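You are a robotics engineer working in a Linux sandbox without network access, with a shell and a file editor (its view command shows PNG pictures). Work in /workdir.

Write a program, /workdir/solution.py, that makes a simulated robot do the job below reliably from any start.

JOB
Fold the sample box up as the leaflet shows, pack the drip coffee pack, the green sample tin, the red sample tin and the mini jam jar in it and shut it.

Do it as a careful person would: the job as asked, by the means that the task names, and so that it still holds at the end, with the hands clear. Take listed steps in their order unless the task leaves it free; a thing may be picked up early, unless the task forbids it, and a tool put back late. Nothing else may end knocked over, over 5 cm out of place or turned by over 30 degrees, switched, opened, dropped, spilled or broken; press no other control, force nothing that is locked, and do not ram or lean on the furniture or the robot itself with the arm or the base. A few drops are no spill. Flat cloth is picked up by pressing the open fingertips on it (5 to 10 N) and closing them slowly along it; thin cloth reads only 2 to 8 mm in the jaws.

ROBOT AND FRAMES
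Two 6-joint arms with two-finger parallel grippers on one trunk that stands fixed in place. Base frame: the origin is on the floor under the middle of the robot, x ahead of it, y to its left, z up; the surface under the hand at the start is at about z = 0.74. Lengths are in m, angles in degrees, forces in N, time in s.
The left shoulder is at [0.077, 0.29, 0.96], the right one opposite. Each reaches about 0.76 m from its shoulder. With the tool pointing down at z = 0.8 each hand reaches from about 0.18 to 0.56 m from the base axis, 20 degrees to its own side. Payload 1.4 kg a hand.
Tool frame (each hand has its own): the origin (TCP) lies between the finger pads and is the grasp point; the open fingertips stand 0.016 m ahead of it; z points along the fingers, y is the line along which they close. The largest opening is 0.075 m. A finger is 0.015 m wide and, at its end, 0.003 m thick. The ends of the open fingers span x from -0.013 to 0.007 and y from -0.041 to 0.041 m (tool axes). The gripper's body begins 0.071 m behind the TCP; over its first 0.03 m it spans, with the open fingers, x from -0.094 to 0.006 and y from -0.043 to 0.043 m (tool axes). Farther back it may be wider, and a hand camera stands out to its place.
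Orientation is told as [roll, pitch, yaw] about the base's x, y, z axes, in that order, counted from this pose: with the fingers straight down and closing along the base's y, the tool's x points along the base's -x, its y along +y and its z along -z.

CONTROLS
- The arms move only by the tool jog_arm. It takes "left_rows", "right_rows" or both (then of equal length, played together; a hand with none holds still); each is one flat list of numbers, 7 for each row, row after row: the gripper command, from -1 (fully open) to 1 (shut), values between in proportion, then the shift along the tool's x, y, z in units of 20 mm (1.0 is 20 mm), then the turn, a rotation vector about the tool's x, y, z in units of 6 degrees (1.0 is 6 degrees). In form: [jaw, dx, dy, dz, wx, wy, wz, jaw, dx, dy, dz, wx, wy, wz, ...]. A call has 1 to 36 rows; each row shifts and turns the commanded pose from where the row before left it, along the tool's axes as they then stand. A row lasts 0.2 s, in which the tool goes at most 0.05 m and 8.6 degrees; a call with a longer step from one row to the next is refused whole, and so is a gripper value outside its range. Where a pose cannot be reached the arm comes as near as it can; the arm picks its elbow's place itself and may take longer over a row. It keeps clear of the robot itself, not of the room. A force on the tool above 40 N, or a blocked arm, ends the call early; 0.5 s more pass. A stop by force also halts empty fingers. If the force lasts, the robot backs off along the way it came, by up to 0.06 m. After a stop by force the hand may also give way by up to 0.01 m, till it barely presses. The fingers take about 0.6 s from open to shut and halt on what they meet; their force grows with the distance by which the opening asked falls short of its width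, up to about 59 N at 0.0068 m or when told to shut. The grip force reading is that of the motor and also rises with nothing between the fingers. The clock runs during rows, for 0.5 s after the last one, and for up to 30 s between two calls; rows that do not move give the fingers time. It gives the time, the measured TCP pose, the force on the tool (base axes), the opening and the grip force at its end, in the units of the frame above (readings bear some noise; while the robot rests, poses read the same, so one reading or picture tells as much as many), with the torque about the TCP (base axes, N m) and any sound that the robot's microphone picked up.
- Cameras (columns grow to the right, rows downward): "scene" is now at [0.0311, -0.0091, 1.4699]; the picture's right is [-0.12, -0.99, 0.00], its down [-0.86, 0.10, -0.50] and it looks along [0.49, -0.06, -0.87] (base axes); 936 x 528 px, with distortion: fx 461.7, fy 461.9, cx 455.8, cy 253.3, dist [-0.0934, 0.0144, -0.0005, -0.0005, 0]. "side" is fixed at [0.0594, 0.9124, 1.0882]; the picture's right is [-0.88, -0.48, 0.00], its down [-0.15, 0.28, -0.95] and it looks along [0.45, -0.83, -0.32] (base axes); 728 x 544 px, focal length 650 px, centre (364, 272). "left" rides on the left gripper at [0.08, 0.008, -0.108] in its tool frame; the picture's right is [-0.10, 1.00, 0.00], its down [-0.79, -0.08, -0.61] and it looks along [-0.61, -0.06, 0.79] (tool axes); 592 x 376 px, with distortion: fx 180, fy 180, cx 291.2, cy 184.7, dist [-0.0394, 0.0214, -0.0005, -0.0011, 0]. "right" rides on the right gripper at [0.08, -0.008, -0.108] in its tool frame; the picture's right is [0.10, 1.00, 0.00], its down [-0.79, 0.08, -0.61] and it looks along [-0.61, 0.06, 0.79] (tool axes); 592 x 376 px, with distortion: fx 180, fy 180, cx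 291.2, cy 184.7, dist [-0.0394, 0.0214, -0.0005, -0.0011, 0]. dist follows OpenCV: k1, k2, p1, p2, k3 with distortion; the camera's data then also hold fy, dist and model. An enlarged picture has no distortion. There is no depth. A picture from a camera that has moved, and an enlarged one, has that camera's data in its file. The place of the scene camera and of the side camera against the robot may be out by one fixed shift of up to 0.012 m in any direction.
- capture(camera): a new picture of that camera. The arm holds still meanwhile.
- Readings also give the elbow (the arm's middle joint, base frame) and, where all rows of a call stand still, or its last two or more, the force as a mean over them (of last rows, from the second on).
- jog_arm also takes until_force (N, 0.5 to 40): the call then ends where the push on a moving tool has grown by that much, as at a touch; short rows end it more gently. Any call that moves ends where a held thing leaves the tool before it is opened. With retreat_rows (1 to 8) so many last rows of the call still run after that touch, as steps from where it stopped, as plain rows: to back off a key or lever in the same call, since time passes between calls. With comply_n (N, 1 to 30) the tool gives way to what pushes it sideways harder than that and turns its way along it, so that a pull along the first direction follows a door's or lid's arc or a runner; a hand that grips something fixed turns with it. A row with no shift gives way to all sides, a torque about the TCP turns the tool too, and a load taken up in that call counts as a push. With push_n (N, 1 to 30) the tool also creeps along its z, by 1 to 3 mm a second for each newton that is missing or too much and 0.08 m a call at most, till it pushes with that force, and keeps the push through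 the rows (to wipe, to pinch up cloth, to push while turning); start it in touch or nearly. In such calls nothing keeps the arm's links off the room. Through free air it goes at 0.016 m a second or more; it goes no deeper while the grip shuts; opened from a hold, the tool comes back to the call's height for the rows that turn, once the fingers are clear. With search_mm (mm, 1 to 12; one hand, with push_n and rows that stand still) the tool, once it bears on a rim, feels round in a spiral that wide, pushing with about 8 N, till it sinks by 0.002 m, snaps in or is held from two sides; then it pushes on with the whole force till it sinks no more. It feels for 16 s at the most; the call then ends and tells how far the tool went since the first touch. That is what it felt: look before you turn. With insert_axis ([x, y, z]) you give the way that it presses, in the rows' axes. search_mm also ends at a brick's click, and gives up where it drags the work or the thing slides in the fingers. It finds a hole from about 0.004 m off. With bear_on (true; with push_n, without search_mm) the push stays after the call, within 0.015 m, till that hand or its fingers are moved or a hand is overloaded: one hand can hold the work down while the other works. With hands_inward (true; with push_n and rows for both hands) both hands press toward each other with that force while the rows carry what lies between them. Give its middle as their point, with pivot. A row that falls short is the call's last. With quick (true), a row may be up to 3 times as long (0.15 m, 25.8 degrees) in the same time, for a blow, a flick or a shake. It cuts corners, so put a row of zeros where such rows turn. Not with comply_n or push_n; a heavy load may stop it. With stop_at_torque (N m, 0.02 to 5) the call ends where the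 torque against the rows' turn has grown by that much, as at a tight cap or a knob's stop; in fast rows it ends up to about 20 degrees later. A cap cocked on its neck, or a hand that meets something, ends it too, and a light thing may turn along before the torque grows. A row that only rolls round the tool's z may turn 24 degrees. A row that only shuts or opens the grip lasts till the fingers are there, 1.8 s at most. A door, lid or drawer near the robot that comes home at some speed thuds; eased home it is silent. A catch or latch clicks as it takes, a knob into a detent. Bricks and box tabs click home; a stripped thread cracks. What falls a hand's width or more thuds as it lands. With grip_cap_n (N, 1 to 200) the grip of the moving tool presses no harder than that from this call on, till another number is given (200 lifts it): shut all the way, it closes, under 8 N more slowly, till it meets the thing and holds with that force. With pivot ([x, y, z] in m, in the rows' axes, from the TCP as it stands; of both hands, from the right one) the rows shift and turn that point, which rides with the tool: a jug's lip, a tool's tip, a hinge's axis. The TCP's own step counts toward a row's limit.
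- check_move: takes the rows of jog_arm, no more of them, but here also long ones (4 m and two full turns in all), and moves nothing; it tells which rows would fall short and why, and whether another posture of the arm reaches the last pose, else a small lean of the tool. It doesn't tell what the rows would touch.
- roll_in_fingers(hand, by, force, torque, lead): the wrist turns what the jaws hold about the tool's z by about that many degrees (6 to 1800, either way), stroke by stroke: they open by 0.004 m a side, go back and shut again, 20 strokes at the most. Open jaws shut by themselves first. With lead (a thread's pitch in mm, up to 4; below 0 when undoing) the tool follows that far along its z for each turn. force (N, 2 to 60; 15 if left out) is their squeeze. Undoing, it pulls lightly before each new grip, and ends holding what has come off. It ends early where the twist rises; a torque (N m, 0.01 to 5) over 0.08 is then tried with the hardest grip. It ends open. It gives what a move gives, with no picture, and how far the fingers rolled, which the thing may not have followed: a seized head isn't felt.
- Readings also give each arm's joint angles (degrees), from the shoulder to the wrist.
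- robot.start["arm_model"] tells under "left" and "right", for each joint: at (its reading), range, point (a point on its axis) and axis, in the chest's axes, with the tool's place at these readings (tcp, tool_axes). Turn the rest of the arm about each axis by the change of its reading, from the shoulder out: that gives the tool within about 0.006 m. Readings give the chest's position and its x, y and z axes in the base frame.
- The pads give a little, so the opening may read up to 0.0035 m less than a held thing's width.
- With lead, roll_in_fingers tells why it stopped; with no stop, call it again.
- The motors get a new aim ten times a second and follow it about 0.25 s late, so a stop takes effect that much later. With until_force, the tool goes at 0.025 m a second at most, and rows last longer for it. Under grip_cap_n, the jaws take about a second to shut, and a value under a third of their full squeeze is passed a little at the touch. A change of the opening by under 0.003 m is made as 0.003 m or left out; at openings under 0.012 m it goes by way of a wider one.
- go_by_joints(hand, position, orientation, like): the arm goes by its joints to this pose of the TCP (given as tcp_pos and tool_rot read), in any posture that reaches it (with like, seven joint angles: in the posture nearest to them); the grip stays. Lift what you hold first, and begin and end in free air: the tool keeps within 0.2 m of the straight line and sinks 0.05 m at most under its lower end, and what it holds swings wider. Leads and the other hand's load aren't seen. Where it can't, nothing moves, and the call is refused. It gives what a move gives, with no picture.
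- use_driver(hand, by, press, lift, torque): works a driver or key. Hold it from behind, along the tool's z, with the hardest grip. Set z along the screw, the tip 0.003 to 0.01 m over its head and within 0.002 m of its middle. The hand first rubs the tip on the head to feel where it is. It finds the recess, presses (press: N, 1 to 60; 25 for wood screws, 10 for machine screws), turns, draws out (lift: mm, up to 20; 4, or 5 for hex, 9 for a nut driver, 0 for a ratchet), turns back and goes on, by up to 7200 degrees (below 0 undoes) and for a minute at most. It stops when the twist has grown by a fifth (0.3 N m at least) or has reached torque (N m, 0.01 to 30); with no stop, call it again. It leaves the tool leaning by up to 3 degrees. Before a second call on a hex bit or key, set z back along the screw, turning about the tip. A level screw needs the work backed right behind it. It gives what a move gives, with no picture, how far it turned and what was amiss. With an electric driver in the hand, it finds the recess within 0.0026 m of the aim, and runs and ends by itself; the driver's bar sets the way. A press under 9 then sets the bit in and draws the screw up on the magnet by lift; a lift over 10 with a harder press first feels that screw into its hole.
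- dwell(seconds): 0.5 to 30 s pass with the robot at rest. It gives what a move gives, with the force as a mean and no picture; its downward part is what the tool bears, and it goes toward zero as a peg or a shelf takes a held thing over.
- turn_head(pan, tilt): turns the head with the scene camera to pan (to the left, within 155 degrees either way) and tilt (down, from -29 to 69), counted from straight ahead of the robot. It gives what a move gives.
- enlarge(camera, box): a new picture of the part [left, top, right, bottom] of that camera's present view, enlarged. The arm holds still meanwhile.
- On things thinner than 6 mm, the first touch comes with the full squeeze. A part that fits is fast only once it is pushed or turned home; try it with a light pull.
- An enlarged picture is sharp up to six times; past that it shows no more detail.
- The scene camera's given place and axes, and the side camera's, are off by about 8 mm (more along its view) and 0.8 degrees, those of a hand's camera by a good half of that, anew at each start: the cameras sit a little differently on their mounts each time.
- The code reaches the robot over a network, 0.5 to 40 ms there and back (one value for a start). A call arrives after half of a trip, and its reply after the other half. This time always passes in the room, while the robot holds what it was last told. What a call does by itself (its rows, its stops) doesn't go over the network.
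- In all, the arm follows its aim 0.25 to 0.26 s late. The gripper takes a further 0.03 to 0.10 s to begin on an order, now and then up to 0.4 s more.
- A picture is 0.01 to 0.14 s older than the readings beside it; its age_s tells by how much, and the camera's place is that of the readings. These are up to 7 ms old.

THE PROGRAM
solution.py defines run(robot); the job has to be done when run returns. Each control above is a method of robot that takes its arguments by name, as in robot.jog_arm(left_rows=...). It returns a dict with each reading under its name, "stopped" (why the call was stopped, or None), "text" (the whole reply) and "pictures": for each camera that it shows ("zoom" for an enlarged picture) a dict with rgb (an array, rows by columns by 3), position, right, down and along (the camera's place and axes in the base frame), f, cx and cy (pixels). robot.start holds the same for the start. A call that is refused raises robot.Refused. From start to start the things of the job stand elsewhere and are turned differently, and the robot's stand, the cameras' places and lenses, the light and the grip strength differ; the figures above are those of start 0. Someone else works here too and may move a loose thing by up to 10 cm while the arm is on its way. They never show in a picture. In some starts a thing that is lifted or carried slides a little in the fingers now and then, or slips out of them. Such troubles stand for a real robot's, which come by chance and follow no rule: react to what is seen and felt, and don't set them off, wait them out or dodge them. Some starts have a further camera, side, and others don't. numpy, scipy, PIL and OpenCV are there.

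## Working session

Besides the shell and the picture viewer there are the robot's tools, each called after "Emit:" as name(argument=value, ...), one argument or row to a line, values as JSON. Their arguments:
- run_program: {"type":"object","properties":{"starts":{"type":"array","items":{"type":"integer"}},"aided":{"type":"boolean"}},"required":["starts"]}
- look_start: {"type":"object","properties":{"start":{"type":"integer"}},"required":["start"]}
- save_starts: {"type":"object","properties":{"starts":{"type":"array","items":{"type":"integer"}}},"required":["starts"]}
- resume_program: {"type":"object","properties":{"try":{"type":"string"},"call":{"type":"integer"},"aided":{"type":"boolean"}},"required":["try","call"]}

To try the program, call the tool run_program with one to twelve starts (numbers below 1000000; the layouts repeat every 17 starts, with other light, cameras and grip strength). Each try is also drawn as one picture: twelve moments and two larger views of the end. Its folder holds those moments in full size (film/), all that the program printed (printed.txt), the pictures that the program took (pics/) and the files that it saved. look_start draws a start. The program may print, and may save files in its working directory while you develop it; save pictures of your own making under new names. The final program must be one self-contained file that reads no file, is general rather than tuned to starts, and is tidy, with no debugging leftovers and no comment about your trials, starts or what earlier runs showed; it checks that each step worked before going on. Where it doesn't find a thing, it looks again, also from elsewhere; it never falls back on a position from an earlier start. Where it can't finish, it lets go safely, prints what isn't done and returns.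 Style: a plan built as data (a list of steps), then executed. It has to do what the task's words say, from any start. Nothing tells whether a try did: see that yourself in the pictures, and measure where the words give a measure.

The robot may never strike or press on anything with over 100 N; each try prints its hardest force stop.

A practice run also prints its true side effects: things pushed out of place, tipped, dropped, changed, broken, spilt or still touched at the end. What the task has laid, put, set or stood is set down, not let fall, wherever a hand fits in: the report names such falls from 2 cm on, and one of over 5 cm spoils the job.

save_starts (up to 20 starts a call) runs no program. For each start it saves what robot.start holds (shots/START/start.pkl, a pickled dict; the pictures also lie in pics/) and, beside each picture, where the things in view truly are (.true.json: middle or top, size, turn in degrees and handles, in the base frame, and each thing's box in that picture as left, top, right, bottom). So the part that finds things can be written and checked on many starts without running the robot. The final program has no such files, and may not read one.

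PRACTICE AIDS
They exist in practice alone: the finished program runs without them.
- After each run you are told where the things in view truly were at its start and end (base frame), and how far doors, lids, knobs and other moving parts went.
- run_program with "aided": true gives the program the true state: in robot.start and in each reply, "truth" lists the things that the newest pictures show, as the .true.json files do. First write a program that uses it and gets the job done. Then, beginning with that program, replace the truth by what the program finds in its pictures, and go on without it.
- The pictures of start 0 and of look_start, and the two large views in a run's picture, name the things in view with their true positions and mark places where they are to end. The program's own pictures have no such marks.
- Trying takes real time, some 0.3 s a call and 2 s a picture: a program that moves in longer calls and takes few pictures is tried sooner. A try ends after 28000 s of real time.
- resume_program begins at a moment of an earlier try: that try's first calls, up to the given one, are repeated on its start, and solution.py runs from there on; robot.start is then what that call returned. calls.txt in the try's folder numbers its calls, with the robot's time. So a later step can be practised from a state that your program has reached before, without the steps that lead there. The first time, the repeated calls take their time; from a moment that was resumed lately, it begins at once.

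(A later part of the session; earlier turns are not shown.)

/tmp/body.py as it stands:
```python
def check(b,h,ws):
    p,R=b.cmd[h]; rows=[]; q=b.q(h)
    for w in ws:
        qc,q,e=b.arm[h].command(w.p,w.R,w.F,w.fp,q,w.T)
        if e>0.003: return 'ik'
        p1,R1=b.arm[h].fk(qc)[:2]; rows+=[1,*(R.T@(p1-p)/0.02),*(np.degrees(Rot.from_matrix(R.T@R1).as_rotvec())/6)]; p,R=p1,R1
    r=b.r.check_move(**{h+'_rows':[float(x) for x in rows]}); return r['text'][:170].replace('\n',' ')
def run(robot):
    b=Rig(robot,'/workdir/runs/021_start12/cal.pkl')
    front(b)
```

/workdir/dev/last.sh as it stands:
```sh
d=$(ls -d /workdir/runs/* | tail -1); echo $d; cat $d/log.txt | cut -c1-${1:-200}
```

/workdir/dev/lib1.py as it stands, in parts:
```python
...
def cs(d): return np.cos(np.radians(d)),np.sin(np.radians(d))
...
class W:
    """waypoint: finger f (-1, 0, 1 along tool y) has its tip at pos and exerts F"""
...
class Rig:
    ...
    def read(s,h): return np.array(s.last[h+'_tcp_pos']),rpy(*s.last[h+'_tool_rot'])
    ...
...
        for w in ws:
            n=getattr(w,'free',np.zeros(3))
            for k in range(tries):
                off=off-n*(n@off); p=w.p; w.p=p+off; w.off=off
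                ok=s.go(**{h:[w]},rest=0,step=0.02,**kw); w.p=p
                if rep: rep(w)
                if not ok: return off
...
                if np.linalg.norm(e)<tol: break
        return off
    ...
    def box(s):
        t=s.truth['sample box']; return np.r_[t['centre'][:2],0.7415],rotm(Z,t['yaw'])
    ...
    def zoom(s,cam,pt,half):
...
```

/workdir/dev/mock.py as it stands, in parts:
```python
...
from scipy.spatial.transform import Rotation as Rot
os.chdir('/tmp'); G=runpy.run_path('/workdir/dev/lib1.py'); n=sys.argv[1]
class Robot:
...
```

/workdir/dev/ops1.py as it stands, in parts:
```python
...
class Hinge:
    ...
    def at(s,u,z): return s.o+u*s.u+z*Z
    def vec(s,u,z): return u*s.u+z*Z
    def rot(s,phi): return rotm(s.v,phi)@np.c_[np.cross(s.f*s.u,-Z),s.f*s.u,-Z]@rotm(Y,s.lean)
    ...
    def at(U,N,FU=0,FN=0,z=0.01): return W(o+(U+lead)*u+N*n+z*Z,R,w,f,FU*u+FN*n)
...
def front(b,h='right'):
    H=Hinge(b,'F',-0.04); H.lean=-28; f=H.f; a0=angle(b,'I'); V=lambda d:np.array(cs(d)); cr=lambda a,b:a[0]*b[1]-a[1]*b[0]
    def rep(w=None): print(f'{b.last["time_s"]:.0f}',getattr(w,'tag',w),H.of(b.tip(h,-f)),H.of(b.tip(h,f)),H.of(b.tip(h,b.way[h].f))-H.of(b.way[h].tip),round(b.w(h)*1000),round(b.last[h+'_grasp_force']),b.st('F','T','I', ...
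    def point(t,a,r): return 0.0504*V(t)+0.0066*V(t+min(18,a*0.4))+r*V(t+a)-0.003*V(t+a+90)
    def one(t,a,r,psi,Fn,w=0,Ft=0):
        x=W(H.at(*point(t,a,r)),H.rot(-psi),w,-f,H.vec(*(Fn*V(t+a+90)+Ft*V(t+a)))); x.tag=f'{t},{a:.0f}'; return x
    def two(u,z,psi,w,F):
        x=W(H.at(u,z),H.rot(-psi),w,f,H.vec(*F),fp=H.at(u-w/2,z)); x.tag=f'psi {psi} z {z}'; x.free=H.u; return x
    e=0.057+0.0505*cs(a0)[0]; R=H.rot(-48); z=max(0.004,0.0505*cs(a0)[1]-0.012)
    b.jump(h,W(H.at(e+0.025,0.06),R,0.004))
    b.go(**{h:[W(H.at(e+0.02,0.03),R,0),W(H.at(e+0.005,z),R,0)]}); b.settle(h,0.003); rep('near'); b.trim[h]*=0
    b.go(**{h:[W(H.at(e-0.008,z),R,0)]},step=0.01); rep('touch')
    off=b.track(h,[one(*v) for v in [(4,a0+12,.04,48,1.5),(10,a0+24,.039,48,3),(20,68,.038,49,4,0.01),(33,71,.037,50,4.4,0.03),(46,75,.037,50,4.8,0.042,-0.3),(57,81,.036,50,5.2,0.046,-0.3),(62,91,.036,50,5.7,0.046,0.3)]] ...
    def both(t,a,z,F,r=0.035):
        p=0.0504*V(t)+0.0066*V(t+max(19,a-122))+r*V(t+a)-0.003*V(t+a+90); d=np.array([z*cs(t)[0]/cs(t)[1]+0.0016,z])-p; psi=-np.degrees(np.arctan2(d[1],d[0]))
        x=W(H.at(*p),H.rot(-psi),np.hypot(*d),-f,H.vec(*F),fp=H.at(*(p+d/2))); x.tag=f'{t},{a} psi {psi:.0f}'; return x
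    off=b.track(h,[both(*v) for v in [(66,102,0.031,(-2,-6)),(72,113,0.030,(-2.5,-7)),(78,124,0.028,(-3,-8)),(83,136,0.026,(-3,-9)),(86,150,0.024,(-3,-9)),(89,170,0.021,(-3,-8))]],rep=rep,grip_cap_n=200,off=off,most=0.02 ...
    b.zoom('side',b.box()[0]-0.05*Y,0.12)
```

```bash
cd /workdir; sh dev/last.sh 200 | head -70
```

```text
/workdir/runs/053_start12
resumed /workdir/runs/052_start12/rec.pkl (0.0, 10)
jump right [ 3.5 -0.   3.5] [-0.1 -0.5 -0.3  0.3  0.4 -0.4]
288 near [104.8  15. ] [104.8  15. ] [ 0.4 -0.4] 0 46 0.399 0.175 y1 t0 L=72 R=73 LFe=83 RFe=86 F=0 T=6 I=26 [0. 0.] []
289 touch [92.4 16. ] [92.4 16. ] [1.  0.6] 0 46 0.399 0.175 y1 t0 L=72 R=73 LFe=83 RFe=86 F=0 T=7 I=27 [0. 0.] []
290 4,45 [83.3 35.6] [83.3 35.6] [-1.7  1.4] 0 45 0.399 0.175 y1 t0 L=72 R=73 LFe=83 RFe=86 F=8 T=10 I=32 [0. 0.] []
291 10,57 [73.2 47.6] [73.2 47.6] [-0.3  1. ] 0 46 0.399 0.175 y1 t0 L=72 R=73 LFe=83 RFe=86 F=13 T=13 I=40 [ 1.4 -1.2] []
292 20,68 [57.2 58.3] [63.5 50.8] [ 0.3 -0.9] 10 0 0.399 0.175 y1 t0 L=72 R=73 LFe=83 RFe=86 F=22 T=18 I=50 [ 1.7 -2.1] []
293 33,71 [38.5 72.4] [57.3 49.6] [-1.9  3.2] 30 0 0.399 0.175 y1 t0 L=72 R=73 LFe=83 RFe=86 F=37 T=18 I=51 [ 1.5 -1.3] []
294 46,75 [24.4 72.5] [51.1 40.6] [ 3. -3.] 42 0 0.399 0.175 y1 t0 L=72 R=73 LFe=83 RFe=86 F=48 T=19 I=53 [ 3.1 -4.1] []
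295 57,81 [ 5.  73.2] [34.4 38.1] [ 0.6 -1.8] 46 0 0.399 0.175 y1 t0 L=72 R=73 LFe=83 RFe=86 F=61 T=20 I=58 [ 0.6 -1.6] []
296 62,91 [-7.4 70. ] [22.1 34.7] [-1.5 -0.1] 46 1 0.399 0.175 y1 t0 L=72 R=73 LFe=83 RFe=86 F=70 T=20 I=65 [ 0.1 -0. ] []
297 66,102 psi 49 [-16.1  67.1] [11.1 34.8] [-3.5  4.3] 42 2 0.399 0.175 y1 t0 L=72 R=73 LFe=96 RFe=94 F=78 T=20 I=68 [1.4 0. ] []
298 66,102 psi 49 [-16.9  66.9] [10.1 34.2] [-4.3  4.1] 42 2 0.399 0.175 y1 t0 L=72 R=73 LFe=98 RFe=96 F=79 T=20 I=68 [ 4.4 -3.6] []
299 72,113 psi 38 [-26.6  62.9] [ 3.  35.7] [-7.   8.4] 40 4 0.399 0.175 y1 t0 L=75 R=76 LFe=113 RFe=111 F=90 T=18 I=70 [ 8.1 -7.1] []
299 72,113 psi 38 [-26.1  62.9] [ 3.3 35.7] [-6.5  8.5] 40 6 0.399 0.175 y1 t0 L=75 R=76 LFe=113 RFe=111 F=89 T=18 I=70 [ 12.8 -13.1] []
   !! stopped in row 2 (right hand): the held thing left the tool; the commanded pose is now the measured 
301 78,124 psi 29 [-33.9  67.1] [-4.8 44.9] [-10.   21.6] 37 0 0.400 0.182 y1 t0 L=78 R=79 LFe=102 RFe=103 F=93 T=17 I=58 [ 12.9 -14.3] []
```

```bash
cd /workdir; python - <<'E'
s=open('dev/ops1.py').read()
i=s.index("    off=b.track(h,[one(*v)")
s=s[:i]+'''    off=b.track(h,[one(*v) for v in [(4,a0+12,.04,48,1.5),(10,a0+24,.04,48,3),(20,68,.04,49,4,0.01),(33,70,.042,50,4.2,0.03),(45,72,.044,50,4.3,0.05),(54,80,.046,52,4.7,0.064,-0.5)]],rep=rep)
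    def both(t,a,z,F,gap=0,r=0.046):
        p=0.0504*V(t)+0.0066*V(t+max(19,a-122))+r*V(t+a)-0.003*V(t+a+90); d=np.array([z*cs(t)[0]/cs(t)[1]+0.0016+gap,z])-p; psi=-np.degrees(np.arctan2(d[1],d[0]))
        x=W(H.at(*p),H.rot(-psi),np.hypot(*d),-f,H.vec(*F),fp=H.at(*(p+d/4))); x.tag=f'{t},{a} psi {psi:.0f}'; return x
    off=b.track(h,[both(*v) for v in [(60,92,0.028,(-1.5,-5.5),0.008),(64,104,0.03,(-1,-8),0.007),(69,114,0.030,(-0.5,-10),0.005),(75,123,0.028,(-1,-11),0.003),(81,134,0.025,(-1.5,-11),0.001,0.044),(86,150,0.022,(-2.5,-10),0,0.04),(89,170,0.021,(-3,-8),0,0.035)]],rep=rep,grip_cap_n=200,off=off,most=0.025,tries=2)
    b.zoom('side',b.box()[0]-0.05*Y,0.12)
'''
open('dev/ops1.py','w').write(s)
s=open('dev/lib1.py').read()
s=s.replace("""                if not ok: return off
""","""                if not ok and 'held' not in str(s.last['stopped']): return off
""")
open('dev/lib1.py','w').write(s)
E
cat dev/lib1.py dev/ops1.py /tmp/body.py > solution.py
```

```text
(no output)
```

Emit:
resume_program(
  try="052_start12",
  call=156,
  aided=true,
)

```text
start 12: the program ran to its end; ended at 308 s after 26 calls; force stops 0; side effects: sb box is still touched; sb box front is still touched; sb box inner is still touched; picture: runs/054_start12/film.png
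truly, at the start (base frame, m): sample box middle [0.353, 0.104, 0.741], turned 1.0 degrees; drip coffee pack middle [0.291, -0.306, 0.754], turned -16.0 degrees; sample box inside top [0.353, 0.105, 0.743], turned 1.0 degrees; sample tin middle [0.35, -0.15, 0.754], turned 6.0 degrees; sample tin middle [0.428, -0.322, 0.754], turned -27.0 degrees; mini jam jar middle [0.236, -0.138, 0.757], turned -81.0 degrees; sample box left front ear middle [0.244, -0.004, 0.741], turned to -0.0 degrees (shut 90.0, open 0.0); sample box left side middle [0.242, 0.101, 0.741], turned to 0.0 degrees (shut 90.0, open 0.0); sample box front wall middle [0.356, -0.001, 0.741], turned to -0.0 degrees (shut 90.0, open 0.0); sample box wall top middle [0.356, -0.029, 0.741], turned to -0.0 degrees (shut 90.0, open 0.0); sample box inner wall middle [0.357, -0.057, 0.741], turned to -0.0 degrees (shut 90.0, open 0.0); sample box left back ear middle [0.24, 0.205, 0.741], turned to 0.0 degrees (shut 90.0, open 0.0); sample box back wall middle [0.351, 0.208, 0.741], turned to -0.0 degrees (shut 90.0, open 0.0); sample box right front ear middle [0.467, 0.001, 0.741], turned to -0.0 degrees (shut 90.0, open 0.0); sample box right side middle [0.465, 0.106, 0.741], turned to 0.0 degrees (shut 90.0, open 0.0); sample box right back ear middle [0.463, 0.21, 0.741], turned to 0.0 degrees (shut 90.0, open 0.0)
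truly, at the end (base frame, m): sample box middle [0.399, 0.176, 0.741], turned 1.0 degrees; drip coffee pack middle [0.291, -0.306, 0.754], turned -16.0 degrees; sample box inside top [0.399, 0.177, 0.743], turned 1.0 degrees; sample tin middle [0.35, -0.15, 0.754], turned 6.0 degrees; sample tin middle [0.428, -0.322, 0.754], turned -27.0 degrees; mini jam jar middle [0.236, -0.138, 0.757], turned -81.0 degrees; sample box left front ear middle [0.334, 0.121, 0.766], turned to 140.5 degrees (shut 90.0, open 0.0); sample box inner wall middle [0.401, 0.123, 0.792], turned to 100.2 degrees (shut 90.0, open 0.0); sample box wall top middle [0.401, 0.099, 0.795], turned to 2.0 degrees (shut 90.0, open 0.0); sample box right back ear middle [0.456, 0.257, 0.766], turned to 81.1 degrees (shut 90.0, open 0.0); sample box front wall middle [0.401, 0.097, 0.767], turned to 91.9 degrees (shut 90.0, open 0.0); sample box back wall middle [0.397, 0.28, 0.741], turned to 0.0 degrees (shut 90.0, open 0.0); sample box left back ear middle [0.34, 0.252, 0.765], turned to 86.6 degrees (shut 90.0, open 0.0); sample box left side middle [0.314, 0.174, 0.767], turned to 92.1 degrees (shut 90.0, open 0.0); sample box right side middle [0.485, 0.177, 0.767], turned to 91.5 degrees (shut 90.0, open 0.0); sample box right front ear middle [0.467, 0.123, 0.766], turned to 138.0 degrees (shut 90.0, open 0.0)
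truly, parts that move: sample box left front ear turns from 90 (shut) to 0 (open) degrees: -0 at the start, -0 to 142.4 on the way, 140.5 at the end; sample box left side turns from 90 (shut) to 0 (open) degrees: 0 at the start, 0 to 92.1 on the way, 92.1 at the end; sample box front wall turns from 90 (shut) to 0 (open) degrees: -0 at the start, -0 to 92 on the way, 91.9 at the end; sample box wall top turns from 90 (shut) to 0 (open) degrees: -0 at the start, -0 to 20.3 on the way, 2 at the end; sample box inner wall turns from 90 (shut) to 0 (open) degrees: -0 at the start, -0 to 100.2 on the way, 100.2 at the end; sample box left back ear turns from 90 (shut) to 0 (open) degrees: 0 at the start, 0 to 86.6 on the way, 86.6 at the end; sample box back wall turns from 90 (shut) to 0 (open) degrees: -0 at the start, -0 to -0 on the way, 0 at the end; sample box right front ear turns from 90 (shut) to 0 (open) degrees: -0 at the start, -0 to 140.1 on the way, 138 at the end
```

```bash
cd /workdir; sh dev/last.sh 200 | head -70
```

```text
/workdir/runs/054_start12
resumed /workdir/runs/053_start12/rec.pkl (0.0, 0)
jump right [4.4 0.4 4. ] [-0.2 -0.5 -0.6  0.9  0.2 -0.2]
288 near [104.6  15.2] [104.6  15.2] [ 0.2 -0.3] 0 46 0.399 0.175 y1 t0 L=72 R=73 LFe=83 RFe=86 F=0 T=6 I=26 [0. 0.] []
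289 touch [92.1 16.3] [92.1 16.3] [0.7 0.8] 0 46 0.399 0.175 y1 t0 L=72 R=73 LFe=83 RFe=86 F=0 T=7 I=27 [0. 0.] []
290 4,45 [82.9 36.3] [82.9 36.3] [-2.   2.1] 0 45 0.399 0.175 y1 t0 L=72 R=73 LFe=83 RFe=86 F=8 T=10 I=32 [0. 0.] []
291 10,57 [74.1 48. ] [74.1 48. ] [0.2 0.6] 0 46 0.399 0.175 y1 t0 L=72 R=73 LFe=83 RFe=86 F=14 T=13 I=39 [ 1.7 -1.8] []
292 20,68 [56.8 61.6] [63.3 54. ] [-0.1  0.4] 10 0 0.399 0.175 y1 t0 L=72 R=73 LFe=83 RFe=86 F=25 T=16 I=47 [ 1.6 -2.3] []
293 33,70 [40.  73.5] [58.9 50.7] [ 0.1 -0.6] 30 0 0.399 0.175 y1 t0 L=72 R=73 LFe=83 RFe=86 F=38 T=17 I=49 [ 1.7 -2.6] []
294 45,72 [22.  81.8] [53.7 43.6] [ 0.7 -0.3] 50 0 0.399 0.175 y1 t0 L=72 R=73 LFe=83 RFe=86 F=50 T=17 I=49 [ 1.6 -2.1] []
295 54,80 [ 3.9 76.8] [43.7 26.9] [ 2.1 -5.4] 64 0 0.399 0.175 y1 t0 L=72 R=73 LFe=83 RFe=86 F=54 T=20 I=66 [ 1.  -1.8] []
296 54,80 [ 2.4 76.4] [42.5 26.7] [ 0.5 -5.9] 64 0 0.399 0.175 y1 t0 L=72 R=73 LFe=83 RFe=86 F=55 T=20 I=67 [-0.8  2.8] []
296 54,80 [ 2.1 76.7] [42.5 27.5] [ 0.3 -5.5] 64 0 0.399 0.175 y1 t0 L=72 R=73 LFe=83 RFe=86 F=56 T=20 I=67 [-1.2  7.8] []
298 60,92 psi 50 [-6.2 68.2] [34.9 23.4] [ 6.6 -6.1] 61 1 0.399 0.175 y1 t0 L=72 R=73 LFe=86 RFe=86 F=56 T=20 I=82 [-1.4 12.5] []
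298 60,92 psi 50 [-10.4  68. ] [31.2 23.7] [ 2.3 -6.4] 61 0 0.399 0.175 y1 t0 L=72 R=73 LFe=91 RFe=90 F=60 T=20 I=82 [-7.  17.7] []
299 64,104 psi 38 [-23.1  65.6] [23.2 32.1] [-1.7  1.3] 57 1 0.399 0.175 y1 t0 L=74 R=75 LFe=109 RFe=108 F=72 T=19 I=82 [-7.4 18.9] []
300 69,114 psi 28 [-31.6  61.2] [15.  37.2] [-3.8  7. ] 52 3 0.399 0.175 y1 t0 L=79 R=79 LFe=122 RFe=121 F=81 T=19 I=82 [-5.9 17.8] []
301 69,114 psi 28 [-33.   59.7] [13.4 35.3] [-5.2  5.4] 52 3 0.399 0.175 y1 t0 L=80 R=80 LFe=126 RFe=124 F=83 T=18 I=82 [-2.7 11.9] []
302 75,123 psi 20 [-41.3  53.7] [ 2.1 36.1] [-9.2  9.8] 47 2 0.399 0.175 y1 t0 L=90 R=90 LFe=142 RFe=140 F=92 T=18 I=82 [1.7 7.3] []
303 75,123 psi 20 [-41.6  53.1] [ 1.6 35.2] [-9.5  9.2] 47 2 0.399 0.175 y1 t0 L=90 R=90 LFe=142 RFe=140 F=92 T=18 I=82 [ 9.5 -1. ] []
304 81,134 psi 13 [-40.6  52. ] [ 0.4 38.6] [-9.6 18.5] 43 27 0.399 0.175 y1 t0 L=90 R=90 LFe=142 RFe=139 F=92 T=12 I=89 [15.7 -7.9] []
304 81,134 psi 13 [-41.3  52.2] [-0.2 38.9] [-10.3  18.7] 43 26 0.399 0.175 y1 t0 L=91 R=90 LFe=142 RFe=139 F=92 T=12 I=89 [ 15.5 -15.3] []
305 86,150 psi 6 [-41.9  50. ] [-1.8 40.9] [-17.9  25.2] 41 49 0.399 0.175 y1 t0 L=91 R=91 LFe=142 RFe=139 F=92 T=9 I=93 [ 14.5 -18.7] []
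306 86,150 psi 6 [-42.3  50.9] [-2.2 41.8] [-18.3  26. ] 41 48 0.399 0.175 y1 t0 L=92 R=91 LFe=142 RFe=139 F=92 T=8 I=94 [ 14.5 -19.5] []
307 89,170 psi 0 [-41.3  50.1] [-1.7 44.4] [-27.7  29. ] 40 60 0.399 0.176 y1 t0 L=92 R=91 LFe=141 RFe=139 F=92 T=6 I=97 [ 14.4 -19.9] []
308 89,170 psi 0 [-40.8  50.2] [-1.6 44.5] [-27.2  29.1] 40 60 0.399 0.176 y1 t0 L=92 R=92 LFe=141 RFe=138 F=92 T=2 I=100 [ 16.  -18.9] []
```

```bash
cd /workdir; ls; ls dev; wc -l dev/*.py; cat dev/lib1.py
```

```text
dev
log.txt
m.png
m0.png
m1.png
m2.png
pics
runs
shots
solution.py
start0
fitarm.py
fitk.py
geom0.py
last.sh
lib0.py
lib1.py
mock.py
mont.py
ops1.py
pnp.py
rect.py
top.py
   35 dev/fitarm.py
   18 dev/fitk.py
   16 dev/geom0.py
  100 dev/lib0.py
  143 dev/lib1.py
   40 dev/mock.py
   12 dev/mont.py
   94 dev/ops1.py
   68 dev/pnp.py
   15 dev/rect.py
   25 dev/top.py
  566 total
import numpy as np, pickle, glob, builtins
from scipy.spatial.transform import Rotation as Rot
np.set_printoptions(precision=1,suppress=True,linewidth=200)
_log=open('log.txt','w')
def print(*a,**k): builtins.print(*a,**k,file=_log,flush=True)
X,Y,Z=np.eye(3); HANDS=('left','right'); TIP=0.016; OPEN=0.075
def rotm(ax,deg): return Rot.from_rotvec(np.radians(deg)*np.array(ax,float)/np.linalg.norm(ax)).as_matrix()
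def rpy(r,p,y): return Rot.from_euler('xyz',[r,p,y],degrees=True).as_matrix()@np.diag([-1.,1,-1])
def torpy(R): return Rot.from_matrix(R@np.diag([-1.,1,-1])).as_euler('xyz',degrees=True)
def cs(d): return np.cos(np.radians(d)),np.sin(np.radians(d))
def tr(r): return {t['name'].replace('sample box ',''):t for t in r.get('truth',[])}
SH={'left side':'L','right side':'R','left front ear':'LFe','right front ear':'RFe','left back ear':'LBe','right back ear':'RBe','front wall':'F','wall top':'T','inner wall':'I','back wall':'B','lid':'Lid','lid flap':'Fl','left lid wing':'LW','right lid wing':'RW'}
KQ=np.array([80,80,80,10,10,10.]); FLEX=np.array([.03,.03,.03,.55,.55,.55])
class Arm:
    def __init__(s,start,h):
        m=start['arm_model'][h]; k=[0,1,3,4,5,6]
        s.at=np.array(m['at'])[k]; s.lim=np.array(m['range'])[k]
        s.pt=np.array(m['point'])[k]+start['chest position']; s.ax=np.array(m['axis'])[k]; s.ax/=np.linalg.norm(s.ax,axis=1)[:,None]
        s.p0=np.array(m['tcp'])+start['chest position']; s.R0=Rot.from_matrix(np.array(m['tool_axes']).T).as_matrix()
        s.dq=np.zeros(6); s.shift=np.zeros(3)
    def fk(s,q):
        R=np.eye(3); t=np.zeros(3); P=[];A=[]
        Q=Rot.from_rotvec(np.radians(q-s.at)[:,None]*s.ax).as_matrix()
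        for i in range(6):
            P.append(R@s.pt[i]+t); A.append(R@s.ax[i])
            t=t+R@(s.pt[i]-Q[i]@s.pt[i]); R=R@Q[i]
        return R@s.p0+t,R@s.R0,np.array(P),np.array(A)
    def ik(s,p,R,q=None,it=60):
        q=np.array(s.at if q is None else q,float)
        for _ in range(it):
            p1,R1,P,A=s.fk(q)
            e=np.r_[p-p1,0.2*Rot.from_matrix(R@R1.T).as_rotvec()]
            if np.linalg.norm(e)<5e-5: break
            J=np.r_[np.cross(A,p1-P).T,0.2*A.T]
            dq=np.degrees(np.linalg.solve(J.T@J+2e-5*np.eye(6),J.T@e))
            q=np.clip(q+dq*min(1,25/np.abs(dq).max()),s.lim[:,0],s.lim[:,1])
        return q,np.linalg.norm(e)
    def weight(s,p,R,P,A):
        pts=np.array([(P[1]+P[2])/2,(P[2]+P[3])/2,P[4],P[5],p+R@[-0.03,0,-0.09]]); m=np.array([1.47,.98,.47,.4,.75])
        return np.array([-9.81*np.cross(A[j],pts[max(j-1,0):]-P[j])[:,2]@m[max(j-1,0):] for j in range(6)])
    def command(s,p,R,F,pt,q,T=np.zeros(3)):
        q,e=s.ik(p-s.shift,R,q); p1,R1,P,A=s.fk(q)
        tau=np.cross(A,pt-s.shift-P)@F+A@T; s.qm=q-s.dq-FLEX*(s.weight(p1,R1,P,A)-tau)
        return s.qm+np.degrees(tau/KQ),q,e
    def true(s,q,F):
        p,R,P,A=s.fk(q)
        p,R,_,_=s.fk(q+s.dq+FLEX*(s.weight(p,R,P,A)-np.cross(A,p+R@[0,0,TIP]-P)@F))
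        return p+s.shift,R
class W:
    """waypoint: finger f (-1, 0, 1 along tool y) has its tip at pos and exerts F"""
    def __init__(s,pos,R,w=OPEN,f=0,F=(0,0,0),n=1,jaw=None,fp=None,T=(0,0,0)):
        s.T=np.array(T,float); s.f=f
        s.tip=np.array(pos,float); s.R=R; s.p=s.tip-R@[0,f*w/2,TIP]; s.F=np.array(F,float); s.n=n
        s.jaw=1-2*w/OPEN if jaw is None else jaw; s.fp=s.tip if fp is None else fp
class Rig:
    def __init__(s,robot,cal=None):
        s.r=robot; s.last=robot.start; s.rec=[]; s.truth={}
        s.cmd={h:s.read(h) for h in HANDS}; s.F={h:np.zeros(3) for h in HANDS}; s.trim={h:np.zeros(6) for h in HANDS}
        s.jaw={h:1-2*min(s.last[h+'_opening'],OPEN)/OPEN for h in HANDS}; s.start=robot.start; s.way={}; s.lost={h:True for h in HANDS}
        if s.last['time_s']>0:
            for f in sorted(glob.glob('/workdir/runs/*/rec.pkl'))[::-1]:
                rec=pickle.load(open(f,'rb'))
                m=[(abs(r.get('time_s',-9)-s.last['time_s']),i) for i,(c,r) in enumerate(rec) if abs(r.get('time_s',-9)-s.last['time_s'])<1.0 and all(np.allclose(r[h+'_tcp_pos'],s.last[h+'_tcp_pos'],atol=5e-3) for h in HANDS)]
                if m: s.cmd,s.F,s.trim,s.jaw,s.truth,s.start=rec[min(m)[1]][0]; print('resumed',f,min(m)); break
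            else: print('no record')
        s.start={k:s.start[k] for k in ('arm_model','chest position')}
        s.arm={h:Arm(s.start,h) for h in HANDS}; s.note(s.last)
        if cal:
            for h,x in pickle.load(open(cal,'rb')).items(): s.arm[h].dq=x[:6]; s.arm[h].shift=x[15:18]/1000
    def note(s,r):
        s.last={**s.last,**r}; s.truth={**s.truth,**tr(r)}
        s.rec.append(((dict(s.cmd),dict(s.F),dict(s.trim),dict(s.jaw),s.truth,s.start),{k:v for k,v in s.last.items() if k not in('pictures','truth','text','arm_model')})); pickle.dump(s.rec,open('rec.pkl','wb')); return r
    def read(s,h): return np.array(s.last[h+'_tcp_pos']),rpy(*s.last[h+'_tool_rot'])
    def q(s,h): return np.array(s.last[h+'_joint angles'])[[0,1,3,4,5,6]]
    def w(s,h): return s.last[h+'_opening']
    def pose(s,h): return s.arm[h].true(s.q(h),s.F[h])
    def tip(s,h,f=0): p,R=s.pose(h); return p+R@[0,f*s.w(h)/2,TIP]
    def go(s,left=None,right=None,step=0.03,turn=7,rest=1,**kw):
        ways={h:w for h,w in (('left',left),('right',right)) if w}; rows={h:[] for h in ways}; q={h:s.q(h) for h in ways}
        for i in range(max(map(len,ways.values()))):
            seg={}
            for h,ws in ways.items():
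                w=ws[min(i,len(ws)-1)]; qc,q[h],e=s.arm[h].command(w.p,w.R,w.F,w.fp,q[h],w.T)
                if e>0.003: raise RuntimeError(f'ik {h} {i} {e:.3f} {q[h]}')
                p1,R1=s.arm[h].fk(qc+s.trim[h])[:2]; p,R=s.cmd[h]; rv=Rot.from_matrix(R.T@R1).as_rotvec()
                seg[h]=(p1-p,rv,R,w.jaw,max(w.n,int(np.ceil(max(np.linalg.norm(p1-p)/step,np.degrees(np.linalg.norm(rv))/turn)))))
                s.cmd[h]=(p1,R1); s.F[h]=w.F; s.jaw[h]=w.jaw; s.way[h]=w
            n=max(v[4] for v in seg.values())
            for h,(d,rv,R,jaw,_) in seg.items():
                for k in range(n):
                    rows[h].append([float(np.clip(jaw,-1,1)),*(R.T@d/n/0.02),*(np.degrees(rv/n)/6)]); R=R@Rot.from_rotvec(rv/n).as_matrix()
        for h in rows: rows[h]+=[[rows[h][-1][0],0,0,0,0,0,0]]*rest
        return s.play(rows,**kw)
    def play(s,rows,**kw):
        for i in range(0,max(map(len,rows.values())),36):
            r=s.last=s.r.jog_arm(**{h+'_rows':[float(x) for r in v[i:i+36] for x in r] for h,v in rows.items()},**kw)
            odd={k:v for k,v in r.items() if ('reach' in k or 'sound' in k or 'heard' in k or k=='stopped') and v}
            if odd: print('   !!',' '.join(map(str,odd.values()))[:100])
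            if r['stopped'] or any('reach' in k for k in odd):
                for h in rows: s.cmd[h]=s.read(h); s.F[h]=np.zeros(3); s.lost[h]=True
                s.note(r); return False
        s.note(r); return True
    def jump(s,h,w):
        qc,q,e=s.arm[h].command(w.p,w.R,w.F,w.fp,s.q(h))
        if e>0.003: raise RuntimeError(f'ik {h} {e:.3f} {q}')
        p,R=s.arm[h].fk(qc)[:2]; r=s.r.go_by_joints(hand=h,position=p.tolist(),orientation=torpy(R).tolist(),like=np.insert(qc,2,0).tolist())
        s.cmd[h]=(p,R); s.F[h]=w.F; s.way[h]=w; s.lost[h]=False; s.trim[h]=np.zeros(6); s.note(r)
        if r['stopped']: print('   !!',r['stopped'][:100])
        print('jump',h,(s.read(h)[0]-p)*1000,s.q(h)-qc)
    def grip(s,h,w,n=5,**kw):
        s.jaw[h]=1-2*w/OPEN; return s.play({h:[[s.jaw[h],0,0,0,0,0,0]]*n},**kw)
    def settle(s,h,tol=0.002):
        w=s.way[h]; A=s.arm[h]
        for _ in range(3):
            p,R=s.pose(h)
            if np.linalg.norm(p-w.p)<tol: break
            s.trim[h]=s.trim[h]+0.7*(A.command(w.p,w.R,w.F,w.fp,s.q(h))[0]-s.q(h)); w.n=1; s.go(**{h:[w]})
    def track(s,h,ws,gain=0.85,rep=None,off=np.zeros(3),tol=0.005,most=0.06,tries=3,**kw):
        for w in ws:
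            n=getattr(w,'free',np.zeros(3))
            for k in range(tries):
                off=off-n*(n@off); p=w.p; w.p=p+off; w.off=off
                ok=s.go(**{h:[w]},rest=0,step=0.02,**kw); w.p=p
                if rep: rep(w)
                if not ok and 'held' not in str(s.last['stopped']): return off
                e=w.tip-s.tip(h,w.f); e-=n*(n@e); off=off+gain*e; off=off*min(1,most/np.linalg.norm(off))
                if np.linalg.norm(e)<tol: break
        return off
    def st(s,*names):
        t=s.truth; b=t['sample box']
        return f"box {b['centre'][0]:.3f} {b['centre'][1]:.3f} y{b['yaw']:.0f} t{b['tilt']} "+' '.join(f"{v}={t[k]['now']:.0f}" for k,v in SH.items() if k in t and (v in names or not names and abs(t[k]['now'])>1))
    def box(s):
        t=s.truth['sample box']; return np.r_[t['centre'][:2],0.7415],rotm(Z,t['yaw'])
    def ang(s,k): return s.truth[{v:k for k,v in SH.items()}[k]]['now']
    def cap(s,cam): return s.note(s.r.capture(camera=cam))['pictures'][cam]
    def zoom(s,cam,pt,half):
        if not hasattr(s,'cams'): s.cams={}
        if cam not in s.cams: s.cams[cam]=s.cap(cam)
        c=s.cams[cam]; d=np.array(pt)-c['position']; z=d@c['along']
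        u=c['cx']+c['f']*(d@c['right'])/z; v=c['cy']+c['f']*(d@c['down'])/z
        H,W_=c['rgb'].shape[:2]; hw=c['f']*half/z; hh=hw*H/W_
        u=np.clip(u,hw,W_-hw); v=np.clip(v,hh,H-hh)
        return s.note(s.r.enlarge(camera=cam,box=[int(u-hw),int(v-hh),int(u+hw),int(v+hh)]))
```

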